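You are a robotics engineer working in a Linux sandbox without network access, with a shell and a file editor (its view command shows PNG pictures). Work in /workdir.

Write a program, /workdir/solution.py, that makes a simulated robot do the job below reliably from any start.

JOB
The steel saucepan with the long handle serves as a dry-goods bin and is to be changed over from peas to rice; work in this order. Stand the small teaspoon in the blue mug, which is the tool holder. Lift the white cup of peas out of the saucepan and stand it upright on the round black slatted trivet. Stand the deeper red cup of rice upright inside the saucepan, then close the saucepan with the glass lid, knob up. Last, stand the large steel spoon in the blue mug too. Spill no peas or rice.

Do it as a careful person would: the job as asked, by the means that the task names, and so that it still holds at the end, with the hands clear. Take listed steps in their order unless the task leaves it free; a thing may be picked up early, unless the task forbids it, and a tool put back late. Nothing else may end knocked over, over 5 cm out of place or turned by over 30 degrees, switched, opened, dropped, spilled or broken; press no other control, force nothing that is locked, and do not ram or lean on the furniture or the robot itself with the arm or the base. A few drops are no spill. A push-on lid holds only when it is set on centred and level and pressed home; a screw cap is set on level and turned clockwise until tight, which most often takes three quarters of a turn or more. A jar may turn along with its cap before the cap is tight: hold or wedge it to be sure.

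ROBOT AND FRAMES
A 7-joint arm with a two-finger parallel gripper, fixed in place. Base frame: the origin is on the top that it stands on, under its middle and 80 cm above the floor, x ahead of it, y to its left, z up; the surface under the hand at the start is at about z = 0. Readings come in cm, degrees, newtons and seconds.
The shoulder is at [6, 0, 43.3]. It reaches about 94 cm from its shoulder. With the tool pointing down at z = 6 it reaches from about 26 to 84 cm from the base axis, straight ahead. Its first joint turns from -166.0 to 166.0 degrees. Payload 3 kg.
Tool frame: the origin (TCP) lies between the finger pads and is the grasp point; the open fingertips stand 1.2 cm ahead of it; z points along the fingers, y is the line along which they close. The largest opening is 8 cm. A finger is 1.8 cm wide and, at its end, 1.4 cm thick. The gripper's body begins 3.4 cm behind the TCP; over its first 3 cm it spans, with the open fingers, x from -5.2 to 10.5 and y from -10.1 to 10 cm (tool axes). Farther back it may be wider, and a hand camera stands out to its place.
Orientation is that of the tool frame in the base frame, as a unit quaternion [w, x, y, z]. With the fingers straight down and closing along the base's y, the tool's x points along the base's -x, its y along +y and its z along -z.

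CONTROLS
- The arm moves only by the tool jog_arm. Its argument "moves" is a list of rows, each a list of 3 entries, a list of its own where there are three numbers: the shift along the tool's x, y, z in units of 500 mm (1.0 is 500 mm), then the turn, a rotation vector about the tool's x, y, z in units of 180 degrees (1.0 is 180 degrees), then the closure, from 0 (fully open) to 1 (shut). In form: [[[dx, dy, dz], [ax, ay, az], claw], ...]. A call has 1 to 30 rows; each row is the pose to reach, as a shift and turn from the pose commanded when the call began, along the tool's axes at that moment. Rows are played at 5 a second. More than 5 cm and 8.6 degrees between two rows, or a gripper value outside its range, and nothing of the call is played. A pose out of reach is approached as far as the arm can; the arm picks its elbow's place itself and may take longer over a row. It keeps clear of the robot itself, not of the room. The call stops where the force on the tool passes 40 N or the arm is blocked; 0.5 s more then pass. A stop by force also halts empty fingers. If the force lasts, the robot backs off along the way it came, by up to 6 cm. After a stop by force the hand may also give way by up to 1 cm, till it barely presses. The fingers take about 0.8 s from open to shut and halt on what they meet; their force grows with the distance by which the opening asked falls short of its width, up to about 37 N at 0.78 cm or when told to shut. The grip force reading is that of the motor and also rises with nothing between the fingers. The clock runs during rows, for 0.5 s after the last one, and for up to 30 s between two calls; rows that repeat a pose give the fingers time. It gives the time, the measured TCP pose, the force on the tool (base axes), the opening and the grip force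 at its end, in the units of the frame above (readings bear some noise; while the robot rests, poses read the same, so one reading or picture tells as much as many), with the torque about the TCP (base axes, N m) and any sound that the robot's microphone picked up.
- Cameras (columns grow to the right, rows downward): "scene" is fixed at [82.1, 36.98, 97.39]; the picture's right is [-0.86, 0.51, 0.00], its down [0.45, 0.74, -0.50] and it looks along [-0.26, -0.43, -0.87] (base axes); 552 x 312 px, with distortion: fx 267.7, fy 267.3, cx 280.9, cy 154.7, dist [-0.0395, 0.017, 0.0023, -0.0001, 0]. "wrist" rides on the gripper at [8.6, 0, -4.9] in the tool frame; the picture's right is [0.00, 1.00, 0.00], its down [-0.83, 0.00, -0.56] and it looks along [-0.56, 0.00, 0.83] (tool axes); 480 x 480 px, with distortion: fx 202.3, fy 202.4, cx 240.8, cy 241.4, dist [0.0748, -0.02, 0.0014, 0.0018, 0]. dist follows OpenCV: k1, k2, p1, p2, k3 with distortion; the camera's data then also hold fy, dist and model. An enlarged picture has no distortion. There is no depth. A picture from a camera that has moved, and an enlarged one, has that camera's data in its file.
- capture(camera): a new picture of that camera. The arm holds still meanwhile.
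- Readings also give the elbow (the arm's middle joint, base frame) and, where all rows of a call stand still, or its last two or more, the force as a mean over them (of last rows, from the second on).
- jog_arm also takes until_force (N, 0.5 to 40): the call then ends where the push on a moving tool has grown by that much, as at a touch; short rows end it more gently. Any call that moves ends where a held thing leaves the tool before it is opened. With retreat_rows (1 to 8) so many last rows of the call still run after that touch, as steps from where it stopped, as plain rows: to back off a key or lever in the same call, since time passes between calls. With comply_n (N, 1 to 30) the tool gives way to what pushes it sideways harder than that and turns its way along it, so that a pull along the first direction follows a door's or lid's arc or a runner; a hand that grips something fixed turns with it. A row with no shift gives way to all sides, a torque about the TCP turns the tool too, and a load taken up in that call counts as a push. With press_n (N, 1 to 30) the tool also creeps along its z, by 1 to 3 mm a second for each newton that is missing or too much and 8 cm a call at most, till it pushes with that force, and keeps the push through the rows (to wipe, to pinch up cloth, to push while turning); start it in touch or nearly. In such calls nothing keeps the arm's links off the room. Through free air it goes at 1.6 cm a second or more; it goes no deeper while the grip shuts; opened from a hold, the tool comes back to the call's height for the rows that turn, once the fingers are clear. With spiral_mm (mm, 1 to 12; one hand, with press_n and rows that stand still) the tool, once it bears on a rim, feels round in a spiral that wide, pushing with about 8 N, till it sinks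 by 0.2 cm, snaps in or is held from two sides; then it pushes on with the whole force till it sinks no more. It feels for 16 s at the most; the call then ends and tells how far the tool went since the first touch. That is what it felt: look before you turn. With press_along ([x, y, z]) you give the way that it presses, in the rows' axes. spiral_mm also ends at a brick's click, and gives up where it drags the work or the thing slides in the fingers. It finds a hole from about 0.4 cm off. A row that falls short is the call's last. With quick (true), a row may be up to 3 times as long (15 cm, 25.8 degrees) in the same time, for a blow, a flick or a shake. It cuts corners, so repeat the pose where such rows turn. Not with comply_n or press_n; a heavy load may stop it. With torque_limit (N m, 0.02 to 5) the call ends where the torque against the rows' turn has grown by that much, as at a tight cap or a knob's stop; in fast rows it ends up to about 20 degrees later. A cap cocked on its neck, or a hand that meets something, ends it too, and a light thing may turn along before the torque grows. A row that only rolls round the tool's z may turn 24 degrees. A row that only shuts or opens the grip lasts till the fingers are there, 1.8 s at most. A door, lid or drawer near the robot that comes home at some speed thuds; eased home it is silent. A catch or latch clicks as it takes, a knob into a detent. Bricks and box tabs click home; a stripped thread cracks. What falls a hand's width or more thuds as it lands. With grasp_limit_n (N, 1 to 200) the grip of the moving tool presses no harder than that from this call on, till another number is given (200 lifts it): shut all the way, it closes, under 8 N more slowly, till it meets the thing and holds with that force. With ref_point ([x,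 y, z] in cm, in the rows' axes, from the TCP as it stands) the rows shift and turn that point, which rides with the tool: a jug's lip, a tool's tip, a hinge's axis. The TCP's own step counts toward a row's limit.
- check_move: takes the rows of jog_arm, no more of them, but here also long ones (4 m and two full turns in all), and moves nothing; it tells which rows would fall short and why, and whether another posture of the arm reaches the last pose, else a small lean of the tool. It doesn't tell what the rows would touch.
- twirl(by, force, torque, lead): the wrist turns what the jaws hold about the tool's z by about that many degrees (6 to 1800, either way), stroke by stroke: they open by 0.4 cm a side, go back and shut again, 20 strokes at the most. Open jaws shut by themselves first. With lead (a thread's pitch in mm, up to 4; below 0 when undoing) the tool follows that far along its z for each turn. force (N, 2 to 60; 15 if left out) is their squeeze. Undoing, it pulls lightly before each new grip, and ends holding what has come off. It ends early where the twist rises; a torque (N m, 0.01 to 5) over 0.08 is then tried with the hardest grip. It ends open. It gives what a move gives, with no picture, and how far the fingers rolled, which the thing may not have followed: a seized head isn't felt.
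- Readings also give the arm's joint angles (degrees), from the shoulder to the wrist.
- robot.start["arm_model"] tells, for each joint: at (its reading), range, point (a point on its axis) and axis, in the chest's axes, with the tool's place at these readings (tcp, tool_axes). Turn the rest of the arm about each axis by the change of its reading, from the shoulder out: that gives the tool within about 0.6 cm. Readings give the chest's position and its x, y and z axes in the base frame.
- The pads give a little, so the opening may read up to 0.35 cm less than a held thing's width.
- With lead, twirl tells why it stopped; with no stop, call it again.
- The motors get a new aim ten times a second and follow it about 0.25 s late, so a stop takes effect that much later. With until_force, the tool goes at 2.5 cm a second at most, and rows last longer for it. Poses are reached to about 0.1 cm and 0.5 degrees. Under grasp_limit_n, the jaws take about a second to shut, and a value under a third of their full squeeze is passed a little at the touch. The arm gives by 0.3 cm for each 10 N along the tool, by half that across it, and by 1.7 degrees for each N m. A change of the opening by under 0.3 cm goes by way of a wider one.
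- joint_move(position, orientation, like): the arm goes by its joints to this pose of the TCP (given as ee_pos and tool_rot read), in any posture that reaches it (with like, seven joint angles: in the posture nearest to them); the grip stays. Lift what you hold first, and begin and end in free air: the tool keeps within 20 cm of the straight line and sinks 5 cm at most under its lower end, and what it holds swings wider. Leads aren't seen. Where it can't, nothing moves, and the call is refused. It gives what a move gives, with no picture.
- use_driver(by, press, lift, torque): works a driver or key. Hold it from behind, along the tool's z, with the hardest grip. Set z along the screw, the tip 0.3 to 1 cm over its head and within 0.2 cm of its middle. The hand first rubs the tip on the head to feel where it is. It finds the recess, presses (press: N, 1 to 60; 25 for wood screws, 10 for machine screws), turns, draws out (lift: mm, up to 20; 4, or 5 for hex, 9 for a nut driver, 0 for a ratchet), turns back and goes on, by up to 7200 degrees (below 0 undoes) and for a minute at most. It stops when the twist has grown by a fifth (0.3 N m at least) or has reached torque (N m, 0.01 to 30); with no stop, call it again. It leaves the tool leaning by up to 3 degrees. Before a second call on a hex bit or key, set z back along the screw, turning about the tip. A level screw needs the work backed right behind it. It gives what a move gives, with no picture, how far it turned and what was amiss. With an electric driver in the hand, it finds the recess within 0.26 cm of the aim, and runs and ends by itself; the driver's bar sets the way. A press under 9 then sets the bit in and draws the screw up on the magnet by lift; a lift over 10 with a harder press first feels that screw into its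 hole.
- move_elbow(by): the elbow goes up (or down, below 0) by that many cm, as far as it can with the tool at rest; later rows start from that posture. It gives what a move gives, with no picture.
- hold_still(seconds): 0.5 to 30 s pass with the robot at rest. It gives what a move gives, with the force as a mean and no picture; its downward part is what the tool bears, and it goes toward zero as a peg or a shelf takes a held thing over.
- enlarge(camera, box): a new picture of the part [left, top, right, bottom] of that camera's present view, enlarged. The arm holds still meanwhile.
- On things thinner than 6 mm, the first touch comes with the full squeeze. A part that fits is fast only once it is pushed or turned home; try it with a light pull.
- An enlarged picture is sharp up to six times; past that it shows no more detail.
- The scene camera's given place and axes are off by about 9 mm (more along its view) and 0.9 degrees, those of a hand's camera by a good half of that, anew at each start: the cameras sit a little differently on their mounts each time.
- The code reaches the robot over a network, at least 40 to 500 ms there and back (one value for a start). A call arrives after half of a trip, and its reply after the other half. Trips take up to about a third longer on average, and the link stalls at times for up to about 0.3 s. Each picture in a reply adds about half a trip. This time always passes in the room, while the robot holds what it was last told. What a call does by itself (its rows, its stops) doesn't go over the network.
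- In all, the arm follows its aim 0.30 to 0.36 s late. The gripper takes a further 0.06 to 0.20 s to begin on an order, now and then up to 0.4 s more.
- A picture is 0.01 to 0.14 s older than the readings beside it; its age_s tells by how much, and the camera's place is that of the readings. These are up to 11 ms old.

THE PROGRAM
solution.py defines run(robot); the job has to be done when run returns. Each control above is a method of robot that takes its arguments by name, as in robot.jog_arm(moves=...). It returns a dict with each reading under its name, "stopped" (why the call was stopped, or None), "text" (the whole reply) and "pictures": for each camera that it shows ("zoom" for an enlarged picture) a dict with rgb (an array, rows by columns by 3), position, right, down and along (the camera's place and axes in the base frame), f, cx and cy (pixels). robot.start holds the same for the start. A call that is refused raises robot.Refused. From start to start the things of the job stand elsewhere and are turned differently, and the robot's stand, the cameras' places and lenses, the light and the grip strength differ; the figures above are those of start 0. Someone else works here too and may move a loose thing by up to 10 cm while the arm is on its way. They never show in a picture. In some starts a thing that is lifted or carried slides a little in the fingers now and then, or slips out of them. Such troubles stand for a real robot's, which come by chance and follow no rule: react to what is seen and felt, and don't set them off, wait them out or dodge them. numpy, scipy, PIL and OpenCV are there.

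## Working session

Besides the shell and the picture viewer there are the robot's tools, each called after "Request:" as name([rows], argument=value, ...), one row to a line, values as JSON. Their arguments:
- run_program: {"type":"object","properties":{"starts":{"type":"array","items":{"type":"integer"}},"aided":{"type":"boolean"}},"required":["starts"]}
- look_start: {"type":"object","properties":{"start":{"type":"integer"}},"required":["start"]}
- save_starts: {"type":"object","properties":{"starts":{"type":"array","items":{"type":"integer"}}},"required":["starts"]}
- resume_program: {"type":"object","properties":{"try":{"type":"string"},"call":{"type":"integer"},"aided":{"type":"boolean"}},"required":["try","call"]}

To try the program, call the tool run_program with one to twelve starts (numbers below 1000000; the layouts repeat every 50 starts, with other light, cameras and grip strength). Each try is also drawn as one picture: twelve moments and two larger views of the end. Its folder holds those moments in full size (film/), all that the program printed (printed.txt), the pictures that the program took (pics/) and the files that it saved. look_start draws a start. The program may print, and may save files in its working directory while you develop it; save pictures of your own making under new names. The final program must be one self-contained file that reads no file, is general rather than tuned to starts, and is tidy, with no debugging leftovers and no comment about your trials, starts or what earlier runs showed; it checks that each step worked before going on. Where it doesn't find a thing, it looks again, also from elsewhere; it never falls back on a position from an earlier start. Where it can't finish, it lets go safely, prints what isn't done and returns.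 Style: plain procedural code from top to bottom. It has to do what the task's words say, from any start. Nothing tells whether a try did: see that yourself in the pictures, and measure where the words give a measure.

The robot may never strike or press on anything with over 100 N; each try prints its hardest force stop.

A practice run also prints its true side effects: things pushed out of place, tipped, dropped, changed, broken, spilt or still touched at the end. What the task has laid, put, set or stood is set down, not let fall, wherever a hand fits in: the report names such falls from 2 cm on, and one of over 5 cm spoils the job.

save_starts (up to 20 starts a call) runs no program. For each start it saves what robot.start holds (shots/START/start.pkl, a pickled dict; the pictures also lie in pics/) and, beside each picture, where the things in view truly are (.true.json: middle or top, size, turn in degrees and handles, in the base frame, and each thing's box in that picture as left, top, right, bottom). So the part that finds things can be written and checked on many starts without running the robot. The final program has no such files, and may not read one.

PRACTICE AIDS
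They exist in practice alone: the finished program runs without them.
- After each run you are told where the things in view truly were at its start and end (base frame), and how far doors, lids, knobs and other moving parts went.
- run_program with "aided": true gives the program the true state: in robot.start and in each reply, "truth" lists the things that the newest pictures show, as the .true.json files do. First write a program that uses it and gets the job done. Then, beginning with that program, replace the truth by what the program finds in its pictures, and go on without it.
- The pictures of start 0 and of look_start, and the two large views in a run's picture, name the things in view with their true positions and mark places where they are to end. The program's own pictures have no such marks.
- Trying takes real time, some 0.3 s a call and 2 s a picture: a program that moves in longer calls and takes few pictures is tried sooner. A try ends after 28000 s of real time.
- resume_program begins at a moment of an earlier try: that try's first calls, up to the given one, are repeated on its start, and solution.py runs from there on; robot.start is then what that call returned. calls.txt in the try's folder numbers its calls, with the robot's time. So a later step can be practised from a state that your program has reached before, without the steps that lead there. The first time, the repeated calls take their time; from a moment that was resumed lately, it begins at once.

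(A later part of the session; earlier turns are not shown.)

```bash
cd /workdir && cat dev/parts/1_geometry.py dev/parts/2_vision.py
```

```text
"""Change a saucepan over from peas to rice.

Lengths are in cm, angles in degrees, forces in N. A tool pose is [x, y, z, yaw, lean x, lean y]: the tool points
down, is turned by the yaw (the hand camera then lies opposite to that bearing) and is swung so that its fingers
point the way of the lean. The spot of a thing is [x, y, z of its foot, yaw].
"""
from itertools import product
from types import SimpleNamespace

import cv2
import numpy as np
from scipy.optimize import least_squares
from scipy.spatial.transform import Rotation


class Trouble(Exception):
    """A step of the job could not be done."""


# ---------------------------------------------------------------- geometry

DOWN = np.diag([-1.0, 1.0, -1.0])
UP = np.array([0.0, 0.0, 1.0])


def unit(angle):
    """The level unit vector(s) of that bearing."""
    angle = np.radians(angle)
    return np.stack([np.cos(angle), np.sin(angle), np.zeros_like(angle)], -1)


def bearing(vector):
    return np.degrees(np.arctan2(vector[..., 1], vector[..., 0]))


def span(vector):
    """The level length of the vector(s)."""
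    return np.hypot(vector[..., 0], vector[..., 1])


def wrap(angle):
    return (angle + 180.0) % 360.0 - 180.0


def turning(axis, angle):
    return Rotation.from_rotvec(np.multiply(axis, angle), degrees=True).as_matrix()


def pose(place, yaw, lean=(0.0, 0.0)):
    return np.array([*place[:3], yaw, *lean[:2]], float)


def shifted(tool, shift):
    return tool + np.r_[shift, 0.0, 0.0, 0.0]


def axes(tool):
    """The tool's x, y and z axes as the columns of a matrix."""
    return turning([tool[5], -tool[4], 0.0], 1.0) @ turning(UP, tool[3]) @ DOWN


def pose_with_axes(place, frame, yaw_near):
    lean = unit(bearing(frame[:, 2])) * np.degrees(np.arccos(np.clip(-frame[2, 2], -1, 1)))
    twist = turning([lean[1], -lean[0], 0.0], -1.0) @ frame @ DOWN
    return pose(place, yaw_near + wrap(bearing(twist[:, 0]) - yaw_near), lean)


def placed(points, spots):
    """Points of a thing in the base frame, for one spot or for each of several."""
    spots = np.asarray(spots, float)[..., None, :]
    ahead, left = unit(spots[..., 3]), unit(spots[..., 3] + 90)
    return spots[..., :3] + points[:, :1] * ahead + points[:, 1:2] * left + points[:, 2:] * UP


def ring(radius, height, count=72):
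    return radius * unit(np.linspace(0, 360, count + 1)) + height * UP


def subdivided(points, parts):
    steps = np.linspace(0, len(points) - 1, parts * (len(points) - 1) + 1)
    return np.stack([np.interp(steps, np.arange(len(points)), column) for column in np.transpose(points)], -1)


# ---------------------------------------------------------------- the things of the job

SPOON_SIDE = np.array([(-9.5, 0, 0.2), (-9.4, 0.4, 0.2), (-9, 0.62, 0.2), (-7.5, 0.63, 0.15), (-6, 0.62, 0.3),
                       (-4, 0.56, 0.6), (-2, 0.47, 0.95), (0, 0.38, 1.35), (2, 0.34, 1.6), (3.3, 0.45, 1.45),
                       (4, 1.35, 1.4), (5, 1.87, 1.4), (6.2, 2.02, 1.4), (7.5, 1.8, 1.38), (8.6, 1.25, 1.35),
                       (9.3, 0.6, 1.35), (9.47, 0, 1.35)])
SPOON_EDGE = subdivided(np.vstack([SPOON_SIDE, SPOON_SIDE[-2::-1] * [1, -1, 1]]), 3)
SPOON_SCALE = {"large spoon": 1.0, "teaspoon": 0.74}
OUTLINES = {
    "pea cup": [ring(4.85, 7.4)],
    "rice cup": [ring(4.55, 8.5)],
    "mug": [ring(3.95, 9.5)],
    "saucepan": [ring(8.95, 9.2)],
    "lid": [ring(9.05, 1.0), ring(7.85, 1.0)],
    "trivet": [ring(8.95, 1.6), ring(8.2, 1.7)],
    "large spoon": [SPOON_EDGE],
    "teaspoon": [SPOON_EDGE * SPOON_SCALE["teaspoon"]],
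}
COLOUR_CHANNEL = {"rice cup": 0, "pea cup": 1, "mug": 2}

# The room that each thing takes, as upright cylinders: x, y, top, radius.
SPOON_BULK = np.array([(-8.8, 0, 0.3, 0.7), (-7, 0, 0.3, 0.7), (-5, 0, 0.5, 0.7), (-3, 0, 0.9, 0.7), (-1, 0, 1.3, 0.7),
                       (1, 0, 1.6, 0.7), (3, 0, 1.8, 0.7), (5.5, 0, 1.5, 2), (7.5, 0, 1.5, 2)])
BULK = {
    "pea cup": np.array([(0, 0, 7.5, 4.8)]),
    "rice cup": np.array([(0, 0, 8.5, 4.5)]),
    "mug": np.array([(0, 0, 9.5, 4), (0, 0, 8.6, 7.8)]),
    "saucepan": np.array([(0, 0, 9.3, 9)]),
    "lid": np.array([(0, 0, 1.4, 9), (0, 0, 2.1, 7), (0, 0, 2.7, 5.5), (0, 0, 3.1, 4), (0, 0, 5.8, 2)]),
    "trivet": np.array([(0, 0, 1.8, 9)]),
    "large spoon": SPOON_BULK,
    "teaspoon": SPOON_BULK * SPOON_SCALE["teaspoon"],
}
PAN_FLOOR, TRIVET_TOP, LID_SEAT, MUG_FLOOR = 0.5, 1.8, 9.1, 0.7
CUP_WALLS = {"pea cup": (4.5, 6.9, 8.0), "rice cup": (4.2, 7.5, 6.5)}    # radius, height and slope where it is pinched
KNOB_HEIGHT = 5.0
GRIP_WIDTHS = {"pea cup": (0.06, 1.2), "rice cup": (0.06, 1.2), "lid": (1.5, 4.6),
               "large spoon": (0.5, 1.6), "teaspoon": (0.35, 1.3)}


# ---------------------------------------------------------------- vision

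CELL = 0.25


def mounted(view, mount):
    """Set the view's camera to its given place and axes, corrected by the mount's shift and turn."""
    given = np.stack([view.given["right"], view.given["down"], view.given["along"]], 1)
    view.place = view.given["position"] + given @ mount[:3]
    view.axes = given @ turning(mount[3:], 1.0)
    return view


def read_view(picture, mount):
    """A picture with its edges (strength, at twice the angle of the normal) and its red, green and blue parts."""
    rgb = cv2.GaussianBlur(picture["rgb"].astype(np.float32), (0, 0), 0.7)
    tone = 2 * np.sqrt(rgb + 4)
    slope = cv2.Sobel(tone, -1, 1, 0) + 1j * cv2.Sobel(tone, -1, 0, 1)
    size = np.sqrt(np.mean(abs(slope) ** 2, 2)) + 1e-6
    edges = np.mean(slope ** 2, 2) / (size * (size + 6))
    others = np.maximum(np.roll(rgb, 1, 2), np.roll(rgb, 2, 2))
    colours = rgb > np.float32([1.7, 1.2, 1.4]) * others + 4
    layers = np.dstack([edges.real, edges.imag, np.ones_like(size)]).astype(np.float32)
    layers[440:] = 0    # the gripper's own body
    return mounted(SimpleNamespace(given=picture, layers=layers, colours=colours.astype(np.float32)), mount)


def pixels(view, points):
    """Where points show in the picture, as column + i * row."""
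    seen = (points - view.place) @ view.axes
    x, y = (np.clip(seen[..., k] / np.maximum(seen[..., 2], 1e-3), -1.4, 1.4) for k in (0, 1))
    lens = view.given
    k1, k2, p1, p2, k3 = lens["dist"]
    r = x * x + y * y
    swell = 1 + r * (k1 + r * (k2 + r * k3))
    return (lens["cx"] + lens["f"] * (x * swell + 2 * p1 * x * y + p2 * (r + 2 * x * x))
            + 1j * (lens["cy"] + lens["fy"] * (y * swell + 2 * p2 * x * y + p1 * (r + 2 * y * y))))


def sample(image, at):
    return cv2.remap(image, at.real.astype(np.float32), at.imag.astype(np.float32), cv2.INTER_LINEAR)


def agreement(views, curves):
    """How well curves (each: trials x points x 3) run along the pictures' edges, from -1 to 1 for each trial."""
    total = count = full = 0
    for view, curve in product(views, curves):
        at = pixels(view, curve)
        found = sample(view.layers, (at[:, 1:] + at[:, :-1]) / 2)
        normal = -np.exp(2j * np.angle(np.diff(at)))
        total = total + np.sum(found[..., 0] * normal.real + found[..., 1] * normal.imag, 1)
        count = count + np.sum(found[..., 2], 1)
        full += at.shape[1]
    return total / np.maximum(count, 0.6 * full)


def climb(views, curves_of, start, steps, first=3):
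    """The parameters near start whose curves agree best with the views, and that agreement."""
    best = np.array(start, float)
    for scale, count in ((1, first), (0.5, 2), (0.25, 2), (0.12, 2)):
        offsets = product(*[np.arange(-count, count + 1) * step * scale if step else [0] for step in steps])
        trials = best + np.array(list(offsets))
        scores = agreement(views, curves_of(trials))
        best = trials[scores.argmax()]
    return best, scores.max()


def refine(views, name, spot, first=3):
    steps = (0.2, 0.2, 0, 1.5 if name in SPOON_SCALE else 0)
    return climb(views, lambda spots: [placed(curve, spots) for curve in OUTLINES[name]], spot, steps, first)


def level_grid(centre, half, height):
    ticks = np.arange(-round(half / CELL), round(half / CELL) + 1) * CELL
    return np.stack(np.broadcast_arrays(centre[0] + ticks, centre[1] + ticks[:, None], height), -1)


def edges_from_above(views, grid):
    """The edges of all views, laid onto a level grid."""
    total = count = 0
    for view in views:
        at = pixels(view, grid)
        found = sample(view.layers, at)
        normal = np.sqrt(found[..., 0] + 1j * found[..., 1])
        per_y, per_x = np.gradient(at)
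        level = np.arctan2((normal.conj() * per_y).real, (normal.conj() * per_x).real)
        total = total + abs(normal) ** 2 * np.exp(2j * level)
        count = count + found[..., 2]
    field = total / np.maximum(count, 0.6 * len(views))
    return cv2.GaussianBlur(np.dstack([field.real, field.imag]).astype(np.float32), (0, 0), 0.7)


def colour_share(views, name, grid):
    """How much of the thing's colour the views show around each cell of the grid."""
    share = np.mean([sample(view.colours, pixels(view, grid))[..., COLOUR_CHANNEL[name]] for view in views], 0)
    return cv2.GaussianBlur(share, (0, 0), 4 / CELL)


def search(views, name, around, half, taken=()):
    """The best spot for a thing within half of a spot, and its agreement; taken lists (place, radius) to leave out."""
    curves = OUTLINES[name]
    rim = int(span(curves[0]).max() / CELL) + 2
    grid = level_grid(around, half + rim * CELL, around[2] + curves[0][:, 2].mean())
    field = edges_from_above(views, grid)
    for place, radius in taken:
        field[span(grid - place[:3]) < radius] = 0
    grid = grid[rim:-rim, rim:-rim]
    scores, yaws = np.full(grid.shape[:2], -1, np.float32), np.zeros(grid.shape[:2])
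    for yaw in range(0, 360, 4) if name in SPOON_SCALE else [0]:
        stencil = np.zeros((2 * rim + 1, 2 * rim + 1, 2), np.float32)
        for curve in curves:
            curve = placed(curve, [0, 0, 0, yaw])
            column, row = np.rint((curve[1:, :2] + curve[:-1, :2]).T / 2 / CELL).astype(int) + rim
            np.add.at(stencil, (row, column), -unit(2 * bearing(np.diff(curve, axis=0)))[:, :2] / len(curve))
        match = cv2.matchTemplate(field, stencil, cv2.TM_CCORR) / len(curves)
        yaws[match > scores] = yaw
        scores = np.maximum(scores, match)
    if name in COLOUR_CHANNEL:
        scores *= np.minimum(1, colour_share(views, name, grid - 4 * UP) / 0.1)
    fits = []
    for _ in range(4):
        cell = np.unravel_index(scores.argmax(), scores.shape)
        if scores[cell] > 0.1 or not fits:
            fits.append(refine(views, name, [*grid[cell][:2], around[2], yaws[cell]]))
        scores[span(grid - grid[cell]) < 1.5] = -1
    return max(fits, key=lambda fit: fit[1])


def calibrate(views, spots, mount, first):
    """The mount of the hand camera with which all views see the round things at the same spots."""
    sightings = []
    for view, (index, name) in product(views, enumerate(spots)):
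        spot, score = refine([view], name, spots[name], first)
        if score > 0.45:
            height = spot[2] + OUTLINES[name][0][0, 2]
            sightings.append((view, index, height, pixels(view, np.r_[spot[:2], height])))

    def misses(guess):
        for view in views:
            mounted(view, guess[:6])
        centres = guess[6:].reshape(-1, 2)
        off = np.array([pixels(view, np.r_[centres[k], height]) - at for view, k, height, at in sightings])
        return np.r_[off.real, off.imag, 0.3 * guess[:6]]

    guess = np.r_[mount, np.ravel([spot[:2] for spot in spots.values()])]
    for tolerance in (2.0, 0.5):
        guess = least_squares(misses, guess, loss="cauchy", f_scale=tolerance).x
    misses(guess)
    for spot, centre in zip(spots.values(), guess[6:].reshape(-1, 2)):
        spot[:2] = centre
    return guess[:6]
```

```bash
cd /workdir && cat dev/parts/3_arm.py dev/parts/4_find.py
```

```text
# ---------------------------------------------------------------- the arm and the room it needs

SHOULDER = np.array([6.0, 0.0, 43.3])
ARM_LENGTH, HAND_LENGTH, WRIST_OFFSET = 71.9, 20.7, 8.8
FINGERTIP = 1.2
FULL_GRIP = 200
FINGERS_TOGETHER = 0.2

# The hand as balls in the tool frame: x, y, z, radius.
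HAND = np.array([(x, y, z, 0) for x in (-3.1, 3.1) for y in np.linspace(-10.1, 10.1, 9) for z in (-3.4, -9)]
                + [(x, y, z, 0) for x in (-5.2, 7, 10.5) for y in (-4, 0, 4) for z in (-3.4, -9)]
                + [(0, 0, z, 5.5) for z in (-13, -18, -24)])


def outward(place):
    return bearing(place[:3] - SHOULDER)


def distance(place):
    return span(place[:3] - SHOULDER)


def wrist_yaw(yaw, place):
    """The same yaw, counted from the middle of the range that the wrist has at that place."""
    return outward(place) + 45 + wrap(yaw - outward(place) - 45)


def wrist_place(tool):
    along = axes(tool)[:, 2]
    top = tool[:3] - HAND_LENGTH * along
    inward = np.cross(along, np.cross(SHOULDER - top, along))
    return top + WRIST_OFFSET * inward / np.linalg.norm(inward)


def in_reach(*poses, spare=0.4):
    return all(np.linalg.norm(wrist_place(tool) - SHOULDER) < ARM_LENGTH - spare
               and abs(tool[3] - outward(tool) - 45) < 158 for tool in poses)


def obstacles(job, without=()):
    """The cylinders of all things that stand or lie about."""
    rows = [np.c_[placed(BULK[name][:, :3], spot), BULK[name][:, 3]]
            for name, spot in job.spots.items() if name not in without and name != job.held]
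    if job.in_mug and "mug" not in without:
        rows.append([[*job.spots["mug"][:2], 20 * SPOON_SCALE[job.in_mug[-1]], 5.5]])
    return np.vstack(rows)


def gap(balls, cylinders):
    beside = np.maximum(span(balls[:, None] - cylinders) - cylinders[:, 3], 0)
    above = np.maximum(balls[:, None, 2] - cylinders[:, 2], 0)
    return np.min(np.hypot(beside, above) - balls[:, 3:])


def carried(balls, tool):
    return np.c_[tool[:3] + balls[:, :3] @ axes(tool).T, balls[:, 3]]


def clearance(job, poses, opening=0.0, touching=()):
    """How near hand, wrist and forearm come to anything at these poses. The fingers may meet what touching names."""
    everything, untouched = obstacles(job), obstacles(job, touching)
    fingers = np.array([(0, side * (opening / 2 + out), z, 1) for side in (-1, 1) for out, z in ((0.6, 0.2), (1.4, -2.4))])
    least = np.inf
    for tool in poses:
        wrist = wrist_place(tool)
        forearm = [(*(wrist + part * (SHOULDER - wrist)), 6.5) for part in (0, 0.1, 0.2, 0.3)]
        body = np.vstack([carried(HAND, tool), forearm])
        least = min(least, gap(body, everything), np.min(body[:, 2] - body[:, 3]), gap(carried(fingers, tool), untouched))
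    return least


def between(start, stops, step, turn):
    """Poses from start through the stops, no farther apart than step and turn."""
    path = []
    for stop in stops:
        change = stop - start
        count = max(np.linalg.norm(change[:3]) / step, (abs(change[3]) + np.hypot(*change[4:])) / turn, 0.5)
        path += list(np.linspace(start, stop, int(np.ceil(count - 1e-6)) + 1)[1:])
        start = stop
    return path


def as_rows(job, path):
    """Poses as rows of a call; the rotation vectors run on past half a turn without a jump."""
    frame, rows, last = axes(job.tool), [], np.zeros(3)
    for tool in path:
        turn = Rotation.from_matrix(frame.T @ axes(tool)).as_rotvec() / np.pi
        last = min(turn, turn * (1 - 2 / max(np.linalg.norm(turn), 1e-6)), key=lambda way: np.linalg.norm(way - last))
        rows.append([((tool[:3] - job.tool[:3]) @ frame / 50).tolist(), last.tolist(), 1 - job.opening / 8])
    return rows


def note(job, reply, yaw_near):
    w, x, y, z = reply["tool_rot"]
    job.reply = reply
    job.tool = pose_with_axes(reply["ee_pos"], Rotation.from_quat([x, y, z, w]).as_matrix(), yaw_near)


def jog(job, *stops, step=3.8, turn=7.5, rest=1, **options):
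    """Move through the poses; False if a force or the arm's reach ended the move."""
    path = list(stops) or [job.tool]
    while path:
        path = between(job.tool, path, step, turn)
        part, path = path[:20], path[20:]
        note(job, job.robot.jog_arm(moves=as_rows(job, part + part[-1:] * (0 if path else rest)), **options), part[-1][3])
        if job.held and (not holds(job) or "left the tool" in str(job.reply["stopped"])):
            lost, job.held = job.held, None
            raise Trouble(f"the {lost} slipped out of the fingers")
        if job.reply["stopped"] or "out of reach" in job.reply["text"]:
            return False
    return True


def go(job, *stops, **options):
    if not jog(job, *stops, **options):
        raise Trouble(f"the arm was held up ({job.reply['stopped'] or 'out of reach'})")


def touch(job, stop, force, step=0.15):
    """Feel towards a pose; True if something was met on the way."""
    return not jog(job, stop, step=step, until_force=force) and bool(job.reply["stopped"])


def grip(job, force=FULL_GRIP):
    job.opening = 0.0
    jog(job, rest=3, grasp_limit_n=force)


def holds(job):
    least, most = GRIP_WIDTHS[job.held]
    return least < job.reply["grip_width"] < most


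def release(job, opening):
    job.held, job.load, job.opening = None, None, opening
    jog(job, rest=3, grasp_limit_n=FULL_GRIP)


def withdraw(job, shift):
    """Take the fingers out of a narrow place, then open them and rise."""
    go(job, shifted(job.tool, shift), step=1)
    job.opening = 8.0
    go(job, shifted(job.tool, 8 * UP))


def route(job, goal):
    """The lowest way up, across and down to a pose on which the hand and what it holds stay clear."""
    lowest = max(job.tool[2], goal[2])
    for height in np.arange(lowest, max(lowest, 40) + 1, 3):
        stops = [shifted(tool, (height - tool[2]) * UP) for tool in (job.tool, goal)]
        across = stops[:1] + between(stops[0], stops[1:], 3, 12)
        least = clearance(job, across, 8)
        if job.held:
            balls = np.vstack([carried(job.load, tool) for tool in across])
            least = min(least, gap(balls, obstacles(job)), np.min(balls[:, 2] - balls[:, 3]))
        if least > 2:
            break
    return stops + [goal]


def arm_can(job, stops):
    """Ask the robot whether its joints allow the way through these poses."""
    reply = job.robot.check_move(moves=as_rows(job, between(job.tool, stops, 25, 40)[:30]))
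    return "every row is in reach" in reply["text"]


def travel(job, goal):
    if np.linalg.norm(goal[:3] - job.tool[:3]) < 2 and np.abs(goal[3:] - job.tool[3:]).max() < 8:
        go(job, goal)
    else:
        go(job, *route(job, goal))
        note(job, job.robot.move_elbow(by=30), goal[3])


def straighten_arm(job):
    """Near its base the arm may wind its shoulder round; unwind it high over the counter."""
    if not job.held and abs(job.reply["joint angles"][2]) > 50:
        jog(job, shifted(job.tool, max(0, 40 - job.tool[2]) * UP))
        home = pose(50 * unit(job.edge[3] - 90) + 42 * UP, job.edge[3] - 45)
        x, y, z, w = Rotation.from_matrix(axes(home)).as_quat().tolist()
        like = [job.edge[3] - 90, 10, 0, 110, 0, 60, -45]
        note(job, job.robot.joint_move(position=home[:3].tolist(), orientation=[w, x, y, z], like=like), home[3])


def choose(job, plans):
    """Of (cost, poses), the poses of the cheapest that the arm can travel to and follow; None if there is none."""
    for _, poses in sorted(plans, key=lambda plan: plan[0])[:25]:
        if arm_can(job, route(job, poses[0]) + poses[1:]):
            return poses
    return None


def effort(job, tool):
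    """A cost for a pose: leaning the hand, and turning it from where it is."""
    return np.hypot(*tool[4:]) / 20 + abs(tool[3] - job.tool[3]) / 300


# ---------------------------------------------------------------- finding things

SEEN = 0.42     # the agreement from which a thing counts as found

# Distance from the base, bearing, height, yaw and lean (camera up) of the poses that overlook the counter.
OVERLOOKS = [(58, 18, 42, -90, 12), (48, 15, 43, 0, 14), (50, -10, 43, 0, 14),
             (62, -8, 42, 90, 15), (52, 0, 42, 180, 25), (74, 8, 38, 180, 42)]


def look(job):
    """A view of the hand camera, without the parts that the fingers or a held cup hide."""
    view = read_view(job.robot.capture(camera="wrist")["pictures"]["wrist"], job.mount)
    finger = np.array([(x, job.reply["grip_width"] / 2 + y, z, 0) for x in (-1.1, 1.1)
                       for y, z in ((-0.1, 1.3), (1.6, 1.3), (-0.1, -3), (3, -3))])
    for balls in [finger, finger * [1, -1, 1, 1]] + ([job.load] if job.held in CUP_WALLS else []):
        at = pixels(view, carried(balls, job.tool)[:, :3])
        cv2.fillConvexPoly(view.layers, cv2.convexHull(np.int32([at.real, at.imag]).T.copy()), 0)
    return view


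def overlook(job, heading, stations):
    views = []
    for radius, side, height, yaw, lean in stations:
        yaw += heading + side
        jog(job, pose(radius * unit(heading + side) + height * UP, yaw, lean * unit(yaw + 180)))
        views.append(look(job))
    return views


def coloured_spot(views, name, around):
    grid = level_grid(around, 55, 4.5)
    share = colour_share(views, name, grid)
    return np.r_[grid[np.unravel_index(share.argmax(), share.shape)][:2], 0, 0]


def taken_by_others(job, name):
    """The places where other things would mislead the search for this one."""
    alike = {"lid": ["trivet"], "trivet": ["lid"], "pea cup": ["rice cup", "mug"], "rice cup": ["mug"]}
    others = ["lid", "trivet", "saucepan", *SPOON_SCALE] if name in SPOON_SCALE else alike.get(name, [])
    return [(placed(cylinder[None, :3], job.spots[other])[0], cylinder[3] + 0.3)
            for other in others if other != name and other != job.held and other in job.spots
            for cylinder in BULK[other] if cylinder[3] > 1]


def counter_edge(views, spots):
    """The counter's front edge, which runs past the trivet and the lid: a point on it and the bearing across it."""
    middle = (spots["trivet"][:3] + spots["lid"][:3]) / 2
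    across = bearing(spots["lid"] - spots["trivet"]) + 90
    if unit(across) @ (middle - spots["saucepan"][:3]) < 0:
        across += 180
    line = np.linspace([0, -35, 0], [0, 35, 0], 60)
    (offset, across), score = climb(
        views, lambda trials: [placed(line, np.c_[middle + trials[:, :1] * unit(trials[:, 1]), trials[:, 1]])],
        [14, across], (0.35, 0.6), 34)
    return np.r_[middle + offset * unit(across), across], score


def depth(job, places):
    """How far places lie in from the counter's front edge."""
    return (job.edge[:3] - places[..., :3]) @ unit(job.edge[3])


def read_survey(job, views, middle):
    """Find all things and the hand camera's true mount; returns the names of what stayed doubtful."""
    job.spots = spots = {name: coloured_spot(views, name, middle) for name in COLOUR_CHANNEL}
    spots["saucepan"] = spots["pea cup"].copy()
    spots["pea cup"][2] = PAN_FLOOR
    job.mount = calibrate(views, spots, job.mount, 18)
    first = search(views, "trivet", middle, 60)[0]
    second = search(views, "trivet", middle, 60, [(first, 10)])[0]
    slats = [np.linalg.norm(edges_from_above(views, level_grid(spot, 5, TRIVET_TOP)).mean((0, 1))) for spot in (first, second)]
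    spots["trivet"], spots["lid"] = (first, second) if slats[0] > slats[1] else (second, first)
    job.mount = calibrate(views, spots, job.mount, 7)
    scores = {name: max(refine([view], name, spot)[1] for view in views) for name, spot in spots.items()}
    job.edge, scores["counter's edge"] = counter_edge(views, spots)
    for name in SPOON_SCALE:
        spots[name], scores[name] = search(views, name, middle, 42, taken_by_others(job, name))
    return [name for name, score in scores.items() if score < 0.9 * SEEN]


def survey(job):
    scene = job.robot.start["pictures"]["scene"]
    watched = scene["position"] - scene["along"] * scene["position"][2] / scene["along"][2]
    go(job, shifted(job.tool, (43 - job.tool[2]) * UP))
    views = overlook(job, bearing(watched) - 10, OVERLOOKS[1:2])
    heading = bearing(coloured_spot(views + [read_view(scene, np.zeros(6))], "pea cup", watched)) + 10
    for swing in (0, 14, -14):
        doubtful = read_survey(job, overlook(job, heading + swing, OVERLOOKS), 65 * unit(heading))
        if not doubtful:
            return
    raise Trouble("not found: " + ", ".join(doubtful))


def viewpoints(job, place, away):
    """Plans for poses that have a place in the middle of the picture, best from a side other than those in away."""
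    plans = []
    for yaw, lean, far in product(range(-90, 181, 45), (-40, -20, 0, 20), (30, 40, 52)):
        yaw += outward(place)
        tool = pose(place, yaw, lean * unit(yaw))
        tool[:3] -= axes(tool) @ ([8.6, 0, -4.9] + far * np.array([-0.45, 0, 0.89]))
        if tool[2] > 20 and distance(tool) > 32 and depth(job, tool) < 42 and in_reach(tool, spare=2):
            near = sum(max(0, 25 - np.linalg.norm(tool[:3] - other[:3])) for other in away)
            plans.append((far / 10 + abs(lean + 25) / 25 + near / 4 + abs(tool[3] - job.tool[3]) / 300, [tool]))
    return plans


def sight(job, views, name, half, feet):
    """Search the views for a thing with its foot at one of those heights, and note where it is."""
    around = job.spots[name]
    fits = [search(views, name, np.r_[around[:2], foot, 0], half, taken_by_others(job, name)) for foot in feet]
    spot, score = max(fits, key=lambda fit: fit[1])
    if score > SEEN:
        job.spots[name] = spot
    return score > SEEN


def locate(job, name):
    """Find a thing near where it was last seen; failing that, look from elsewhere and farther around."""
    if sight(job, [look(job)], name, 12, job.spots[name][2:3]):
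        return
    feet = {"lid": (0, LID_SEAT), "pea cup": (0, TRIVET_TOP), "rice cup": (0, PAN_FLOOR)}.get(name, (0,))
    stood, views = [job.tool], []
    for half in (14, 25, 45, 45):
        poses = choose(job, viewpoints(job, job.spots[name][:3], stood))
        if poses:
            travel(job, poses[0])
            stood.append(job.tool)
            views.append(look(job))
            if sight(job, views[-1:], name, half, feet) or sight(job, views, name, half, feet):
                return
    raise Trouble(f"the {name} is not to be seen")


def check_unmoved(job, name):
    """A last look from close by, before the hand acts on where a thing was seen."""
    views, spot = [look(job)], job.spots[name]
    found, score = search(views, name, spot, 11, taken_by_others(job, name))
    if span(found - spot) > 1 and score > max(SEEN, refine(views, name, spot)[1]) + 0.1:
        job.spots[name] = found
        raise Trouble(f"the {name} has moved")


def line_up(job, name, planner, *details):
    """Go to the first pose of a plan, look at the thing from there and plan anew, until the thing stays where it was seen."""
    for _ in range(4):
        poses, before = planner(job, *details), job.spots[name]
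        if poses is None:
            break
        travel(job, poses[0])
        locate(job, name)
        poses = span(job.spots[name] - before) < 1.5 and planner(job, *details)
        if poses:
            travel(job, poses[0])
            return poses
    raise Trouble(f"the hand finds no way to the {name}")
```

```bash
cd /workdir && cat dev/parts/5_skills.py
```

```text
# ---------------------------------------------------------------- cups and lid: take and set down

HOVER = 10 * UP


def lower(job, goal):
    """Go down into a narrow place, and stop at anything that is in the way."""
    if not jog(job, goal, step=1.5, until_force=5) and job.tool[2] > goal[2] + 0.5:
        raise Trouble("something is in the hand's way")


def front_bias(job, tool):
    """A cost for a hand that reaches in behind the things, where the stove and the kitchen's other things stand."""
    return depth(job, carried(HAND, tool)).max() / 10


def plan_cup_pinch(job, name):
    radius, height, slope = CUP_WALLS[name]
    plans = []
    for side, flip in product(job.edge[3] + np.arange(-60, 61, 15), (-90, 90)):
        place = job.spots[name][:3] + radius * unit(side) + height * UP
        tool = pose(place, wrist_yaw(side + flip, place), -slope * unit(side))
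        if in_reach(tool):
            room = clearance(job, [tool], 2.2, [name, "saucepan"] if name == "pea cup" else [name])
            towards_lid = -unit(tool[3]) @ unit(bearing(job.spots["lid"] - job.spots["trivet"]))
            if room > 0.2:
                plans.append((front_bias(job, tool) - min(room, 2) - towards_lid, [shifted(tool, HOVER), tool]))
    return choose(job, plans)


def plan_knob_grasp(job):
    place = job.spots["lid"][:3] + KNOB_HEIGHT * UP
    plans = []
    for yaw, lean in product(outward(place) + np.arange(-90, 181, 30), (0, 12, 22, 30, 36, 42)):
        tool = pose(place, yaw, -lean * unit(yaw))
        if in_reach(tool) and clearance(job, [tool], 7, ["lid"]) > 0.6:
            plans.append((effort(job, tool), [shifted(tool, HOVER), tool]))
    return choose(job, plans)


def take(job, name, poses, opening):
    """Close on a cup or on the lid at the last of the poses, and lift it a little."""
    job.opening = opening
    go(job, poses[0], rest=3, grasp_limit_n=FULL_GRIP)
    lower(job, poses[-1])
    check_unmoved(job, name)
    grip(job)
    top, radius = BULK[name][0, 2:]
    hull = placed(np.vstack([ring(radius, 0, 24), ring(radius, top, 24)]), job.spots[name])
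    across = axes(job.tool)[:, 0]    # the fingers centre the thing only along the line on which they close
    job.held, job.grasp = name, (shifted(poses[-1], across * (across @ (job.tool - poses[-1])[:3])), job.spots[name])
    job.load = np.c_[(hull - poses[-1][:3]) @ axes(poses[-1]), np.zeros(len(hull))]
    go(job, shifted(job.tool, 2 * UP), step=0.5)


def plan_set_down(job, support, height, above):
    """Poses that stand the held thing, as level as it was taken, at that height over the middle of the support."""
    grasp, spot = job.grasp
    plans = []
    for swing in range(-180, 180, 15):
        turn = turning(UP, swing)
        place = job.spots[support][:3] + height * UP + turn @ (grasp[:3] - spot[:3])
        tool = pose(place, wrist_yaw(grasp[3] + swing, place), turn[:2, :2] @ grasp[4:])
        room = clearance(job, [tool], job.reply["grip_width"] + 2, [support, "rice cup"]) if in_reach(tool) else 0
        if room > 0.2:
            cost = effort(job, tool) + front_bias(job, tool) / 3 - min(room, 2) + max(0, 30 - span(place)) / 5
            plans.append((cost, [shifted(tool, above * UP), tool]))
    return choose(job, plans)


def set_down(job, support, height, above, opening):
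    name = job.held
    _, goal = line_up(job, support, plan_set_down, support, height, above)
    lower(job, shifted(goal, 1.5 * UP))
    check_unmoved(job, support)
    if not touch(job, shifted(goal, -1.2 * UP), 4):
        raise Trouble(f"the {support} is not under the {name}")
    job.spots[name] = np.r_[job.spots[support][:2], height, 0]
    release(job, opening)
    withdraw(job, 4 * UP)


def stands_on(job, name, support, height, within):
    return span(job.spots[name] - job.spots[support]) < within and job.spots[name][2] == height


def move_cup(job, name, support, height, above):
    if job.held != name:
        take(job, name, line_up(job, name, plan_cup_pinch, name), 2.2)
    set_down(job, support, height, above, 2.0)
    locate(job, name)
    if not stands_on(job, name, support, height, 3.5):
        raise Trouble(f"the {name} does not stand in the middle of the {support}")


# ---------------------------------------------------------------- sliding things along the counter


def fingertip_pose(point, yaw, lean):
    """The pose, camera up by the lean, in which the lowest edge of the fingertips is at a point."""
    tool = pose(point, yaw, -lean * unit(yaw))
    return shifted(tool, -axes(tool) @ [-0.9 * np.sign(lean), 0, FINGERTIP])


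def drag(job, name, force, planner, *details):
    """Press the shut fingertips onto a thing and slide it."""
    hover, start, end = line_up(job, name, planner, *details)
    job.opening = FINGERS_TOGETHER
    go(job, hover, rest=3, grasp_limit_n=FULL_GRIP)
    lower(job, shifted(start, 1.5 * UP))
    check_unmoved(job, name)
    if touch(job, shifted(start, -1.0 * UP), 2):
        press = dict(press_n=force, press_along=(-UP @ axes(job.tool)).tolist())
        jog(job, rest=5, **press)
        jog(job, shifted(end, (job.tool[2] - end[2]) * UP), step=0.6, turn=2.5, rest=2, **press)
    withdraw(job, 3 * UP)
    locate(job, name)


def plan_lid_drag(job):
    lid = job.spots["lid"]
    plans = []
    for aside, lean, goal in product((0, -15, 15, -30, 30), (30, 36, 42), (81, 83, 84.5)):
        pull = outward(lid) + 180 + aside
        shift = (distance(lid) - goal) / np.cos(np.radians(aside)) * unit(pull)
        start = fingertip_pose(lid[:3] + 8.45 * unit(pull) + 1.15 * UP, wrist_yaw(pull - aside / 2, lid), lean)
        slide = between(start, [shifted(start, shift)], 2, 8)
        rims = np.array([(*(lid[:3] + tool[:3] - start[:3]), 9) for tool in slide])
        if distance(lid) > goal and in_reach(start) and 7 < depth(job, rims[-1]) < 18.5:
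            room = clearance(job, [start] + slide, 0, ["lid"])
            crowded = max(0, 0.5 - gap(rims, obstacles(job, ["lid"])))
            if room > 0.3:
                cost = abs(aside) / 15 + lean / 12 + goal / 3 + 3 * crowded
                plans.append((cost, [shifted(start, HOVER), start, slide[-1]]))
    return choose(job, plans)


# ---------------------------------------------------------------- spoons

PINCH_AHEAD = 1.1    # how far ahead of the tool's origin a handle lies that is pinched on the counter
PRESS_POINTS = [(6.2, 0.7), (-6.5, 0.3)]    # along the large spoon, and height: in the bowl or on the handle

# A hold on a spoon: the sides of the hand that the bowl may be on (1: the camera's), how far from its end the handle
# is pinched, and the angle to which it is raised.
HOLDS_FOR_MUG = {"teaspoon": ((-1, 1), 3.2, 64), "large spoon": ((-1, 1), 4.2, 64)}
HANDLE_WIDTHS = {"teaspoon": 0.88, "large spoon": 1.16}


def pinch_plans(job, name, spot, hold, margin=0.0):
    sides, pinch, _ = hold
    place = placed(np.array([[pinch - 9.5 * SPOON_SCALE[name], 0, FINGERTIP]]), spot)[0]
    plans = []
    for rank, side in enumerate(sides):
        tool = pose(place, wrist_yaw(spot[3] + 90 + 90 * side, place))
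        swung = [pose(place, tool[3] + way * 8 * margin) for way in (-1, 1)]
        if in_reach(*swung, spare=0.4 + margin) and depth(job, place) > 1.5 + margin:
            room = clearance(job, [tool], 2.4, [name])
            if room > 0.5 + margin / 2:
                plans.append((rank - min(room, 3) / 2, [shifted(tool, HOVER), tool]))
    return plans


def plan_pinch(job, name, hold):
    return choose(job, pinch_plans(job, name, job.spots[name], hold))


def spoon_room(job, name, spot):
    """How near a spoon lying at that spot comes to other things or to the edges of the free strip of the counter."""
    balls = np.c_[placed(BULK[name][:, :3] * [1, 1, 0], spot), BULK[name][:, 3]]
    inward = depth(job, balls)
    return min(gap(balls, obstacles(job, [name])), inward.min() - 1, 25 - inward.max())


def plan_spoon_drag(job, name):
    """The shortest slide that brings a spoon to where its handle can be pinched."""
    spot, scale = job.spots[name], SPOON_SCALE[name]
    least = min(0.6, spoon_room(job, name, spot) - 0.2)
    slides = sorted(product(range(-26, 13, 2), range(-14, 15, 2), PRESS_POINTS),
                    key=lambda slide: np.hypot(*slide[:2]) + 4 * PRESS_POINTS.index(slide[2]))
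    for ahead, left, (along, height) in slides:
        shift = ahead * unit(outward(spot)) + left * unit(outward(spot) + 90)
        point = placed(scale * np.array([[along, 0, height]]), spot)[0]
        stages = [spot + np.r_[part * shift, 0] for part in np.linspace(1, 0.1, 10)]
        if (depth(job, point) < 2 or spoon_room(job, name, stages[0]) < 1
                or not pinch_plans(job, name, stages[0], HOLDS_FOR_MUG[name], 1.5)
                or any(spoon_room(job, name, stage) < least for stage in stages)):
            continue
        plans = []
        for yaw, lean in product(outward(point) + np.arange(-90, 196, 15), (0, 20, 32, 40)):
            start = fingertip_pose(point, yaw, lean)
            end = shifted(start, shift)
            room = clearance(job, [start] + between(start, [end], 4, 15), 0, [name]) if in_reach(start, end) else 0
            if room > 0.5:
                plans.append((effort(job, start) - min(room, 2), [shifted(start, HOVER), start, end]))
        poses = choose(job, plans)
        if poses:
            return poses
    return None


def held_points(job, points, hinges):
    """Points of the held spoon in the tool frame. A hinge is its angle from level, the place of the pinch and its skew."""
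    hinges = np.asarray(hinges, float)[..., None, :]
    along, above = points[:, 0] + 9.5 * SPOON_SCALE[job.held] - hinges[..., 1], points[:, 2] - 0.1
    cos, sin = np.cos(np.radians(hinges[..., 0])), np.sin(np.radians(hinges[..., 0]))
    return np.stack([job.side * (along * cos + above * sin), points[:, 1] + along * np.radians(hinges[..., 2]),
                     PINCH_AHEAD + along * sin - above * cos], -1)


def hanging_depth(job, hinges):
    """How far the held spoon reaches ahead of the tool's origin."""
    return held_points(job, OUTLINES[job.held][0], hinges)[..., 2].max(-1)


def set_hinge(job, hinge):
    job.hinge = np.array(hinge, float)
    job.load = np.c_[held_points(job, BULK[job.held][:, :3] * [1, 1, 0.5], hinge), BULK[job.held][:, 3]]


def measure_hinge(job, view):
    """See how the spoon sits in the fingers."""
    edge, frame = OUTLINES[job.held][0][15:-15], axes(job.tool)
    hinge, score = climb([view], lambda hinges: [job.tool[:3] + held_points(job, edge, hinges) @ frame.T],
                         job.hinge, (2.5, 0.12 if job.side > 0 else 0, 0.4), 9)
    if score > SEEN:
        set_hinge(job, hinge)
    return score > SEEN


def pinch_lightly(job, name, low):
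    """Press a handle flat, then close on its edges so lightly that the spoon can swing in the fingers."""
    touch(job, low, 3)
    go(job, shifted(low, 1.0 * UP), step=0.2)
    width = HANDLE_WIDTHS[name]
    job.opening = 2.4
    jog(job, rest=2)
    touch(job, shifted(low, -0.6 * UP), 2)
    for _ in range(10):
        job.opening = width
        if not jog(job, rest=3) and job.tool[2] > low[2] + 0.1:
            break
        if 1.2 < job.reply["finger_force"] < 3.6:
            return
        job.opening, width = width + 0.5, width + min(job.reply["finger_force"] - 2.4, 5) / 80
        jog(job, rest=2)
    release(job, 2.4)
    raise Trouble(f"the fingers get no hold on the handle of the {name}")


def take_spoon(job, name, hold):
    """Pinch the handle, raise it with the bowl left on the counter, and hold the spoon fast at that angle."""
    for _ in range(4):
        if plan_pinch(job, name, hold):
            break
        if plan_pinch(job, name, HOLDS_FOR_MUG[name]):
            take_spoon(job, name, HOLDS_FOR_MUG[name])
            lay_down(job, hold)
        else:
            drag(job, name, 4, plan_spoon_drag, name)
    hover, low = line_up(job, name, plan_pinch, name, hold)
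    job.opening = FINGERS_TOGETHER
    go(job, hover, rest=3, grasp_limit_n=FULL_GRIP)
    lower(job, shifted(low, 1.2 * UP))
    check_unmoved(job, name)
    pinch_lightly(job, name, low)
    job.held, job.side = name, 1 if abs(wrap(low[3] - job.spots[name][3])) > 90 else -1
    set_hinge(job, [hold[2], hold[1], 0])
    go(job, shifted(job.tool, (hanging_depth(job, job.hinge) - PINCH_AHEAD) * UP), step=0.8, rest=3)
    grip(job)
    measure_hinge(job, look(job))
    go(job, shifted(job.tool, 2 * UP))


def plan_lay_down(job, hold):
    """Poses that lay the held spoon on a free spot, clear of the lid's way, where it can be taken with that hold."""
    name, lean = job.held, max(0, job.hinge[0] - 55)
    plans = []
    for far, inward, turn in product(range(46, 76, 3), (7, 11, 15, 19), range(0, 360, 30)):
        place = SHOULDER * [1, 1, 0] + far * unit(job.edge[3] - 90)
        spot = np.r_[place + (depth(job, place) - inward) * unit(job.edge[3]), job.edge[3] + turn]
        room = min(spoon_room(job, name, spot), 72 - distance(placed(SPOON_SIDE * SPOON_SCALE[name], spot)).max())
        if room < 1 or not pinch_plans(job, name, spot, hold, 1.5):
            continue
        for cost, (_, low) in pinch_plans(job, name, spot, ((job.side,), job.hinge[1], 0), 0.5):
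            start = pose(low, low[3], lean * unit(spot[3]))
            start[2] -= np.min(held_points(job, OUTLINES[name][0], job.hinge) @ axes(start)[2]) + low[2]
            plans.append((cost - min(room, 4) + effort(job, start), [shifted(start, 3 * UP), start, low]))
    return choose(job, plans)


def lay_down(job, hold):
    name, poses = job.held, plan_lay_down(job, hold)
    if poses is None:
        raise Trouble(f"there is no room to lay the {name} down")
    above, start, low = poses
    travel(job, above)
    go(job, start, step=1)
    grip(job, 1)
    yaw = low[3] + 90 + 90 * job.side
    job.held, job.spots[name] = None, np.r_[low[:2] + (9.5 * SPOON_SCALE[name] - job.hinge[1]) * unit(yaw)[:2], 0, yaw]
    jog(job, shifted(low, 0.4 * UP), step=0.8, turn=3, until_force=10)
    release(job, 2.4)
    withdraw(job, 3 * UP)
    locate(job, name)


def plan_into_mug(job):
    """Poses to see the mug from and to lower the held spoon into it, with its handle leaning back a little."""
    mug = job.spots["mug"]
    tip = held_points(job, SPOON_SIDE[-1:] * SPOON_SCALE[job.held], job.hinge)[0]
    slant = np.degrees(np.arctan2(job.side * tip[0], tip[2] - PINCH_AHEAD))
    plans = []
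    for swing, tilt in product(range(-90, 91, 15), (4, 8, 12, 16, 20)):
        heading = outward(mug) + swing
        tool = pose(mug, wrist_yaw(heading + 90 - 90 * job.side, mug), (slant + tilt) * unit(heading))
        ahead = 1.0 if job.in_mug else tilt / 7 - 2
        aside = 0.7 * np.sin(2.1 * job.attempt) * len(job.in_mug)
        tool[:3] += ahead * unit(heading) + aside * unit(heading + 90) + MUG_FLOOR * UP - axes(tool) @ tip
        if in_reach(tool, shifted(tool, -1.5 * UP)) and clearance(job, [tool], 3, ["mug"]) > 0.5:
            above = shifted(tool, (11 + 5 * len(job.in_mug)) * UP)
            plans.append((abs(swing) / 30 + abs(tilt - 7) / 4, [shifted(above, -8 * (job.side > 0) * unit(heading)), above, tool]))
    return choose(job, plans)


def stand_spoon(job, name):
    if job.held == name and not plan_into_mug(job):
        lay_down(job, HOLDS_FOR_MUG[name])
    if job.held != name:
        take_spoon(job, name, HOLDS_FOR_MUG[name])
    line_up(job, "mug", plan_into_mug)
    measure_hinge(job, look(job))
    poses = plan_into_mug(job)
    if poses is None:
        raise Trouble("the hand finds no way to the mug")
    go(job, poses[1])
    if not touch(job, shifted(poses[2], -2.5 * UP), 2, 0.4) or job.tool[2] > poses[2][2] + 1.5:
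        go(job, shifted(job.tool, (poses[1][2] - job.tool[2]) * UP), step=1.5)
        raise Trouble(f"the {name} does not go down onto the mug's floor")
    check_unmoved(job, "mug")
    release(job, 3.0)
    job.in_mug.append(name)
    del job.spots[name]
    withdraw(job, -4 * axes(job.tool)[:, 2])
```

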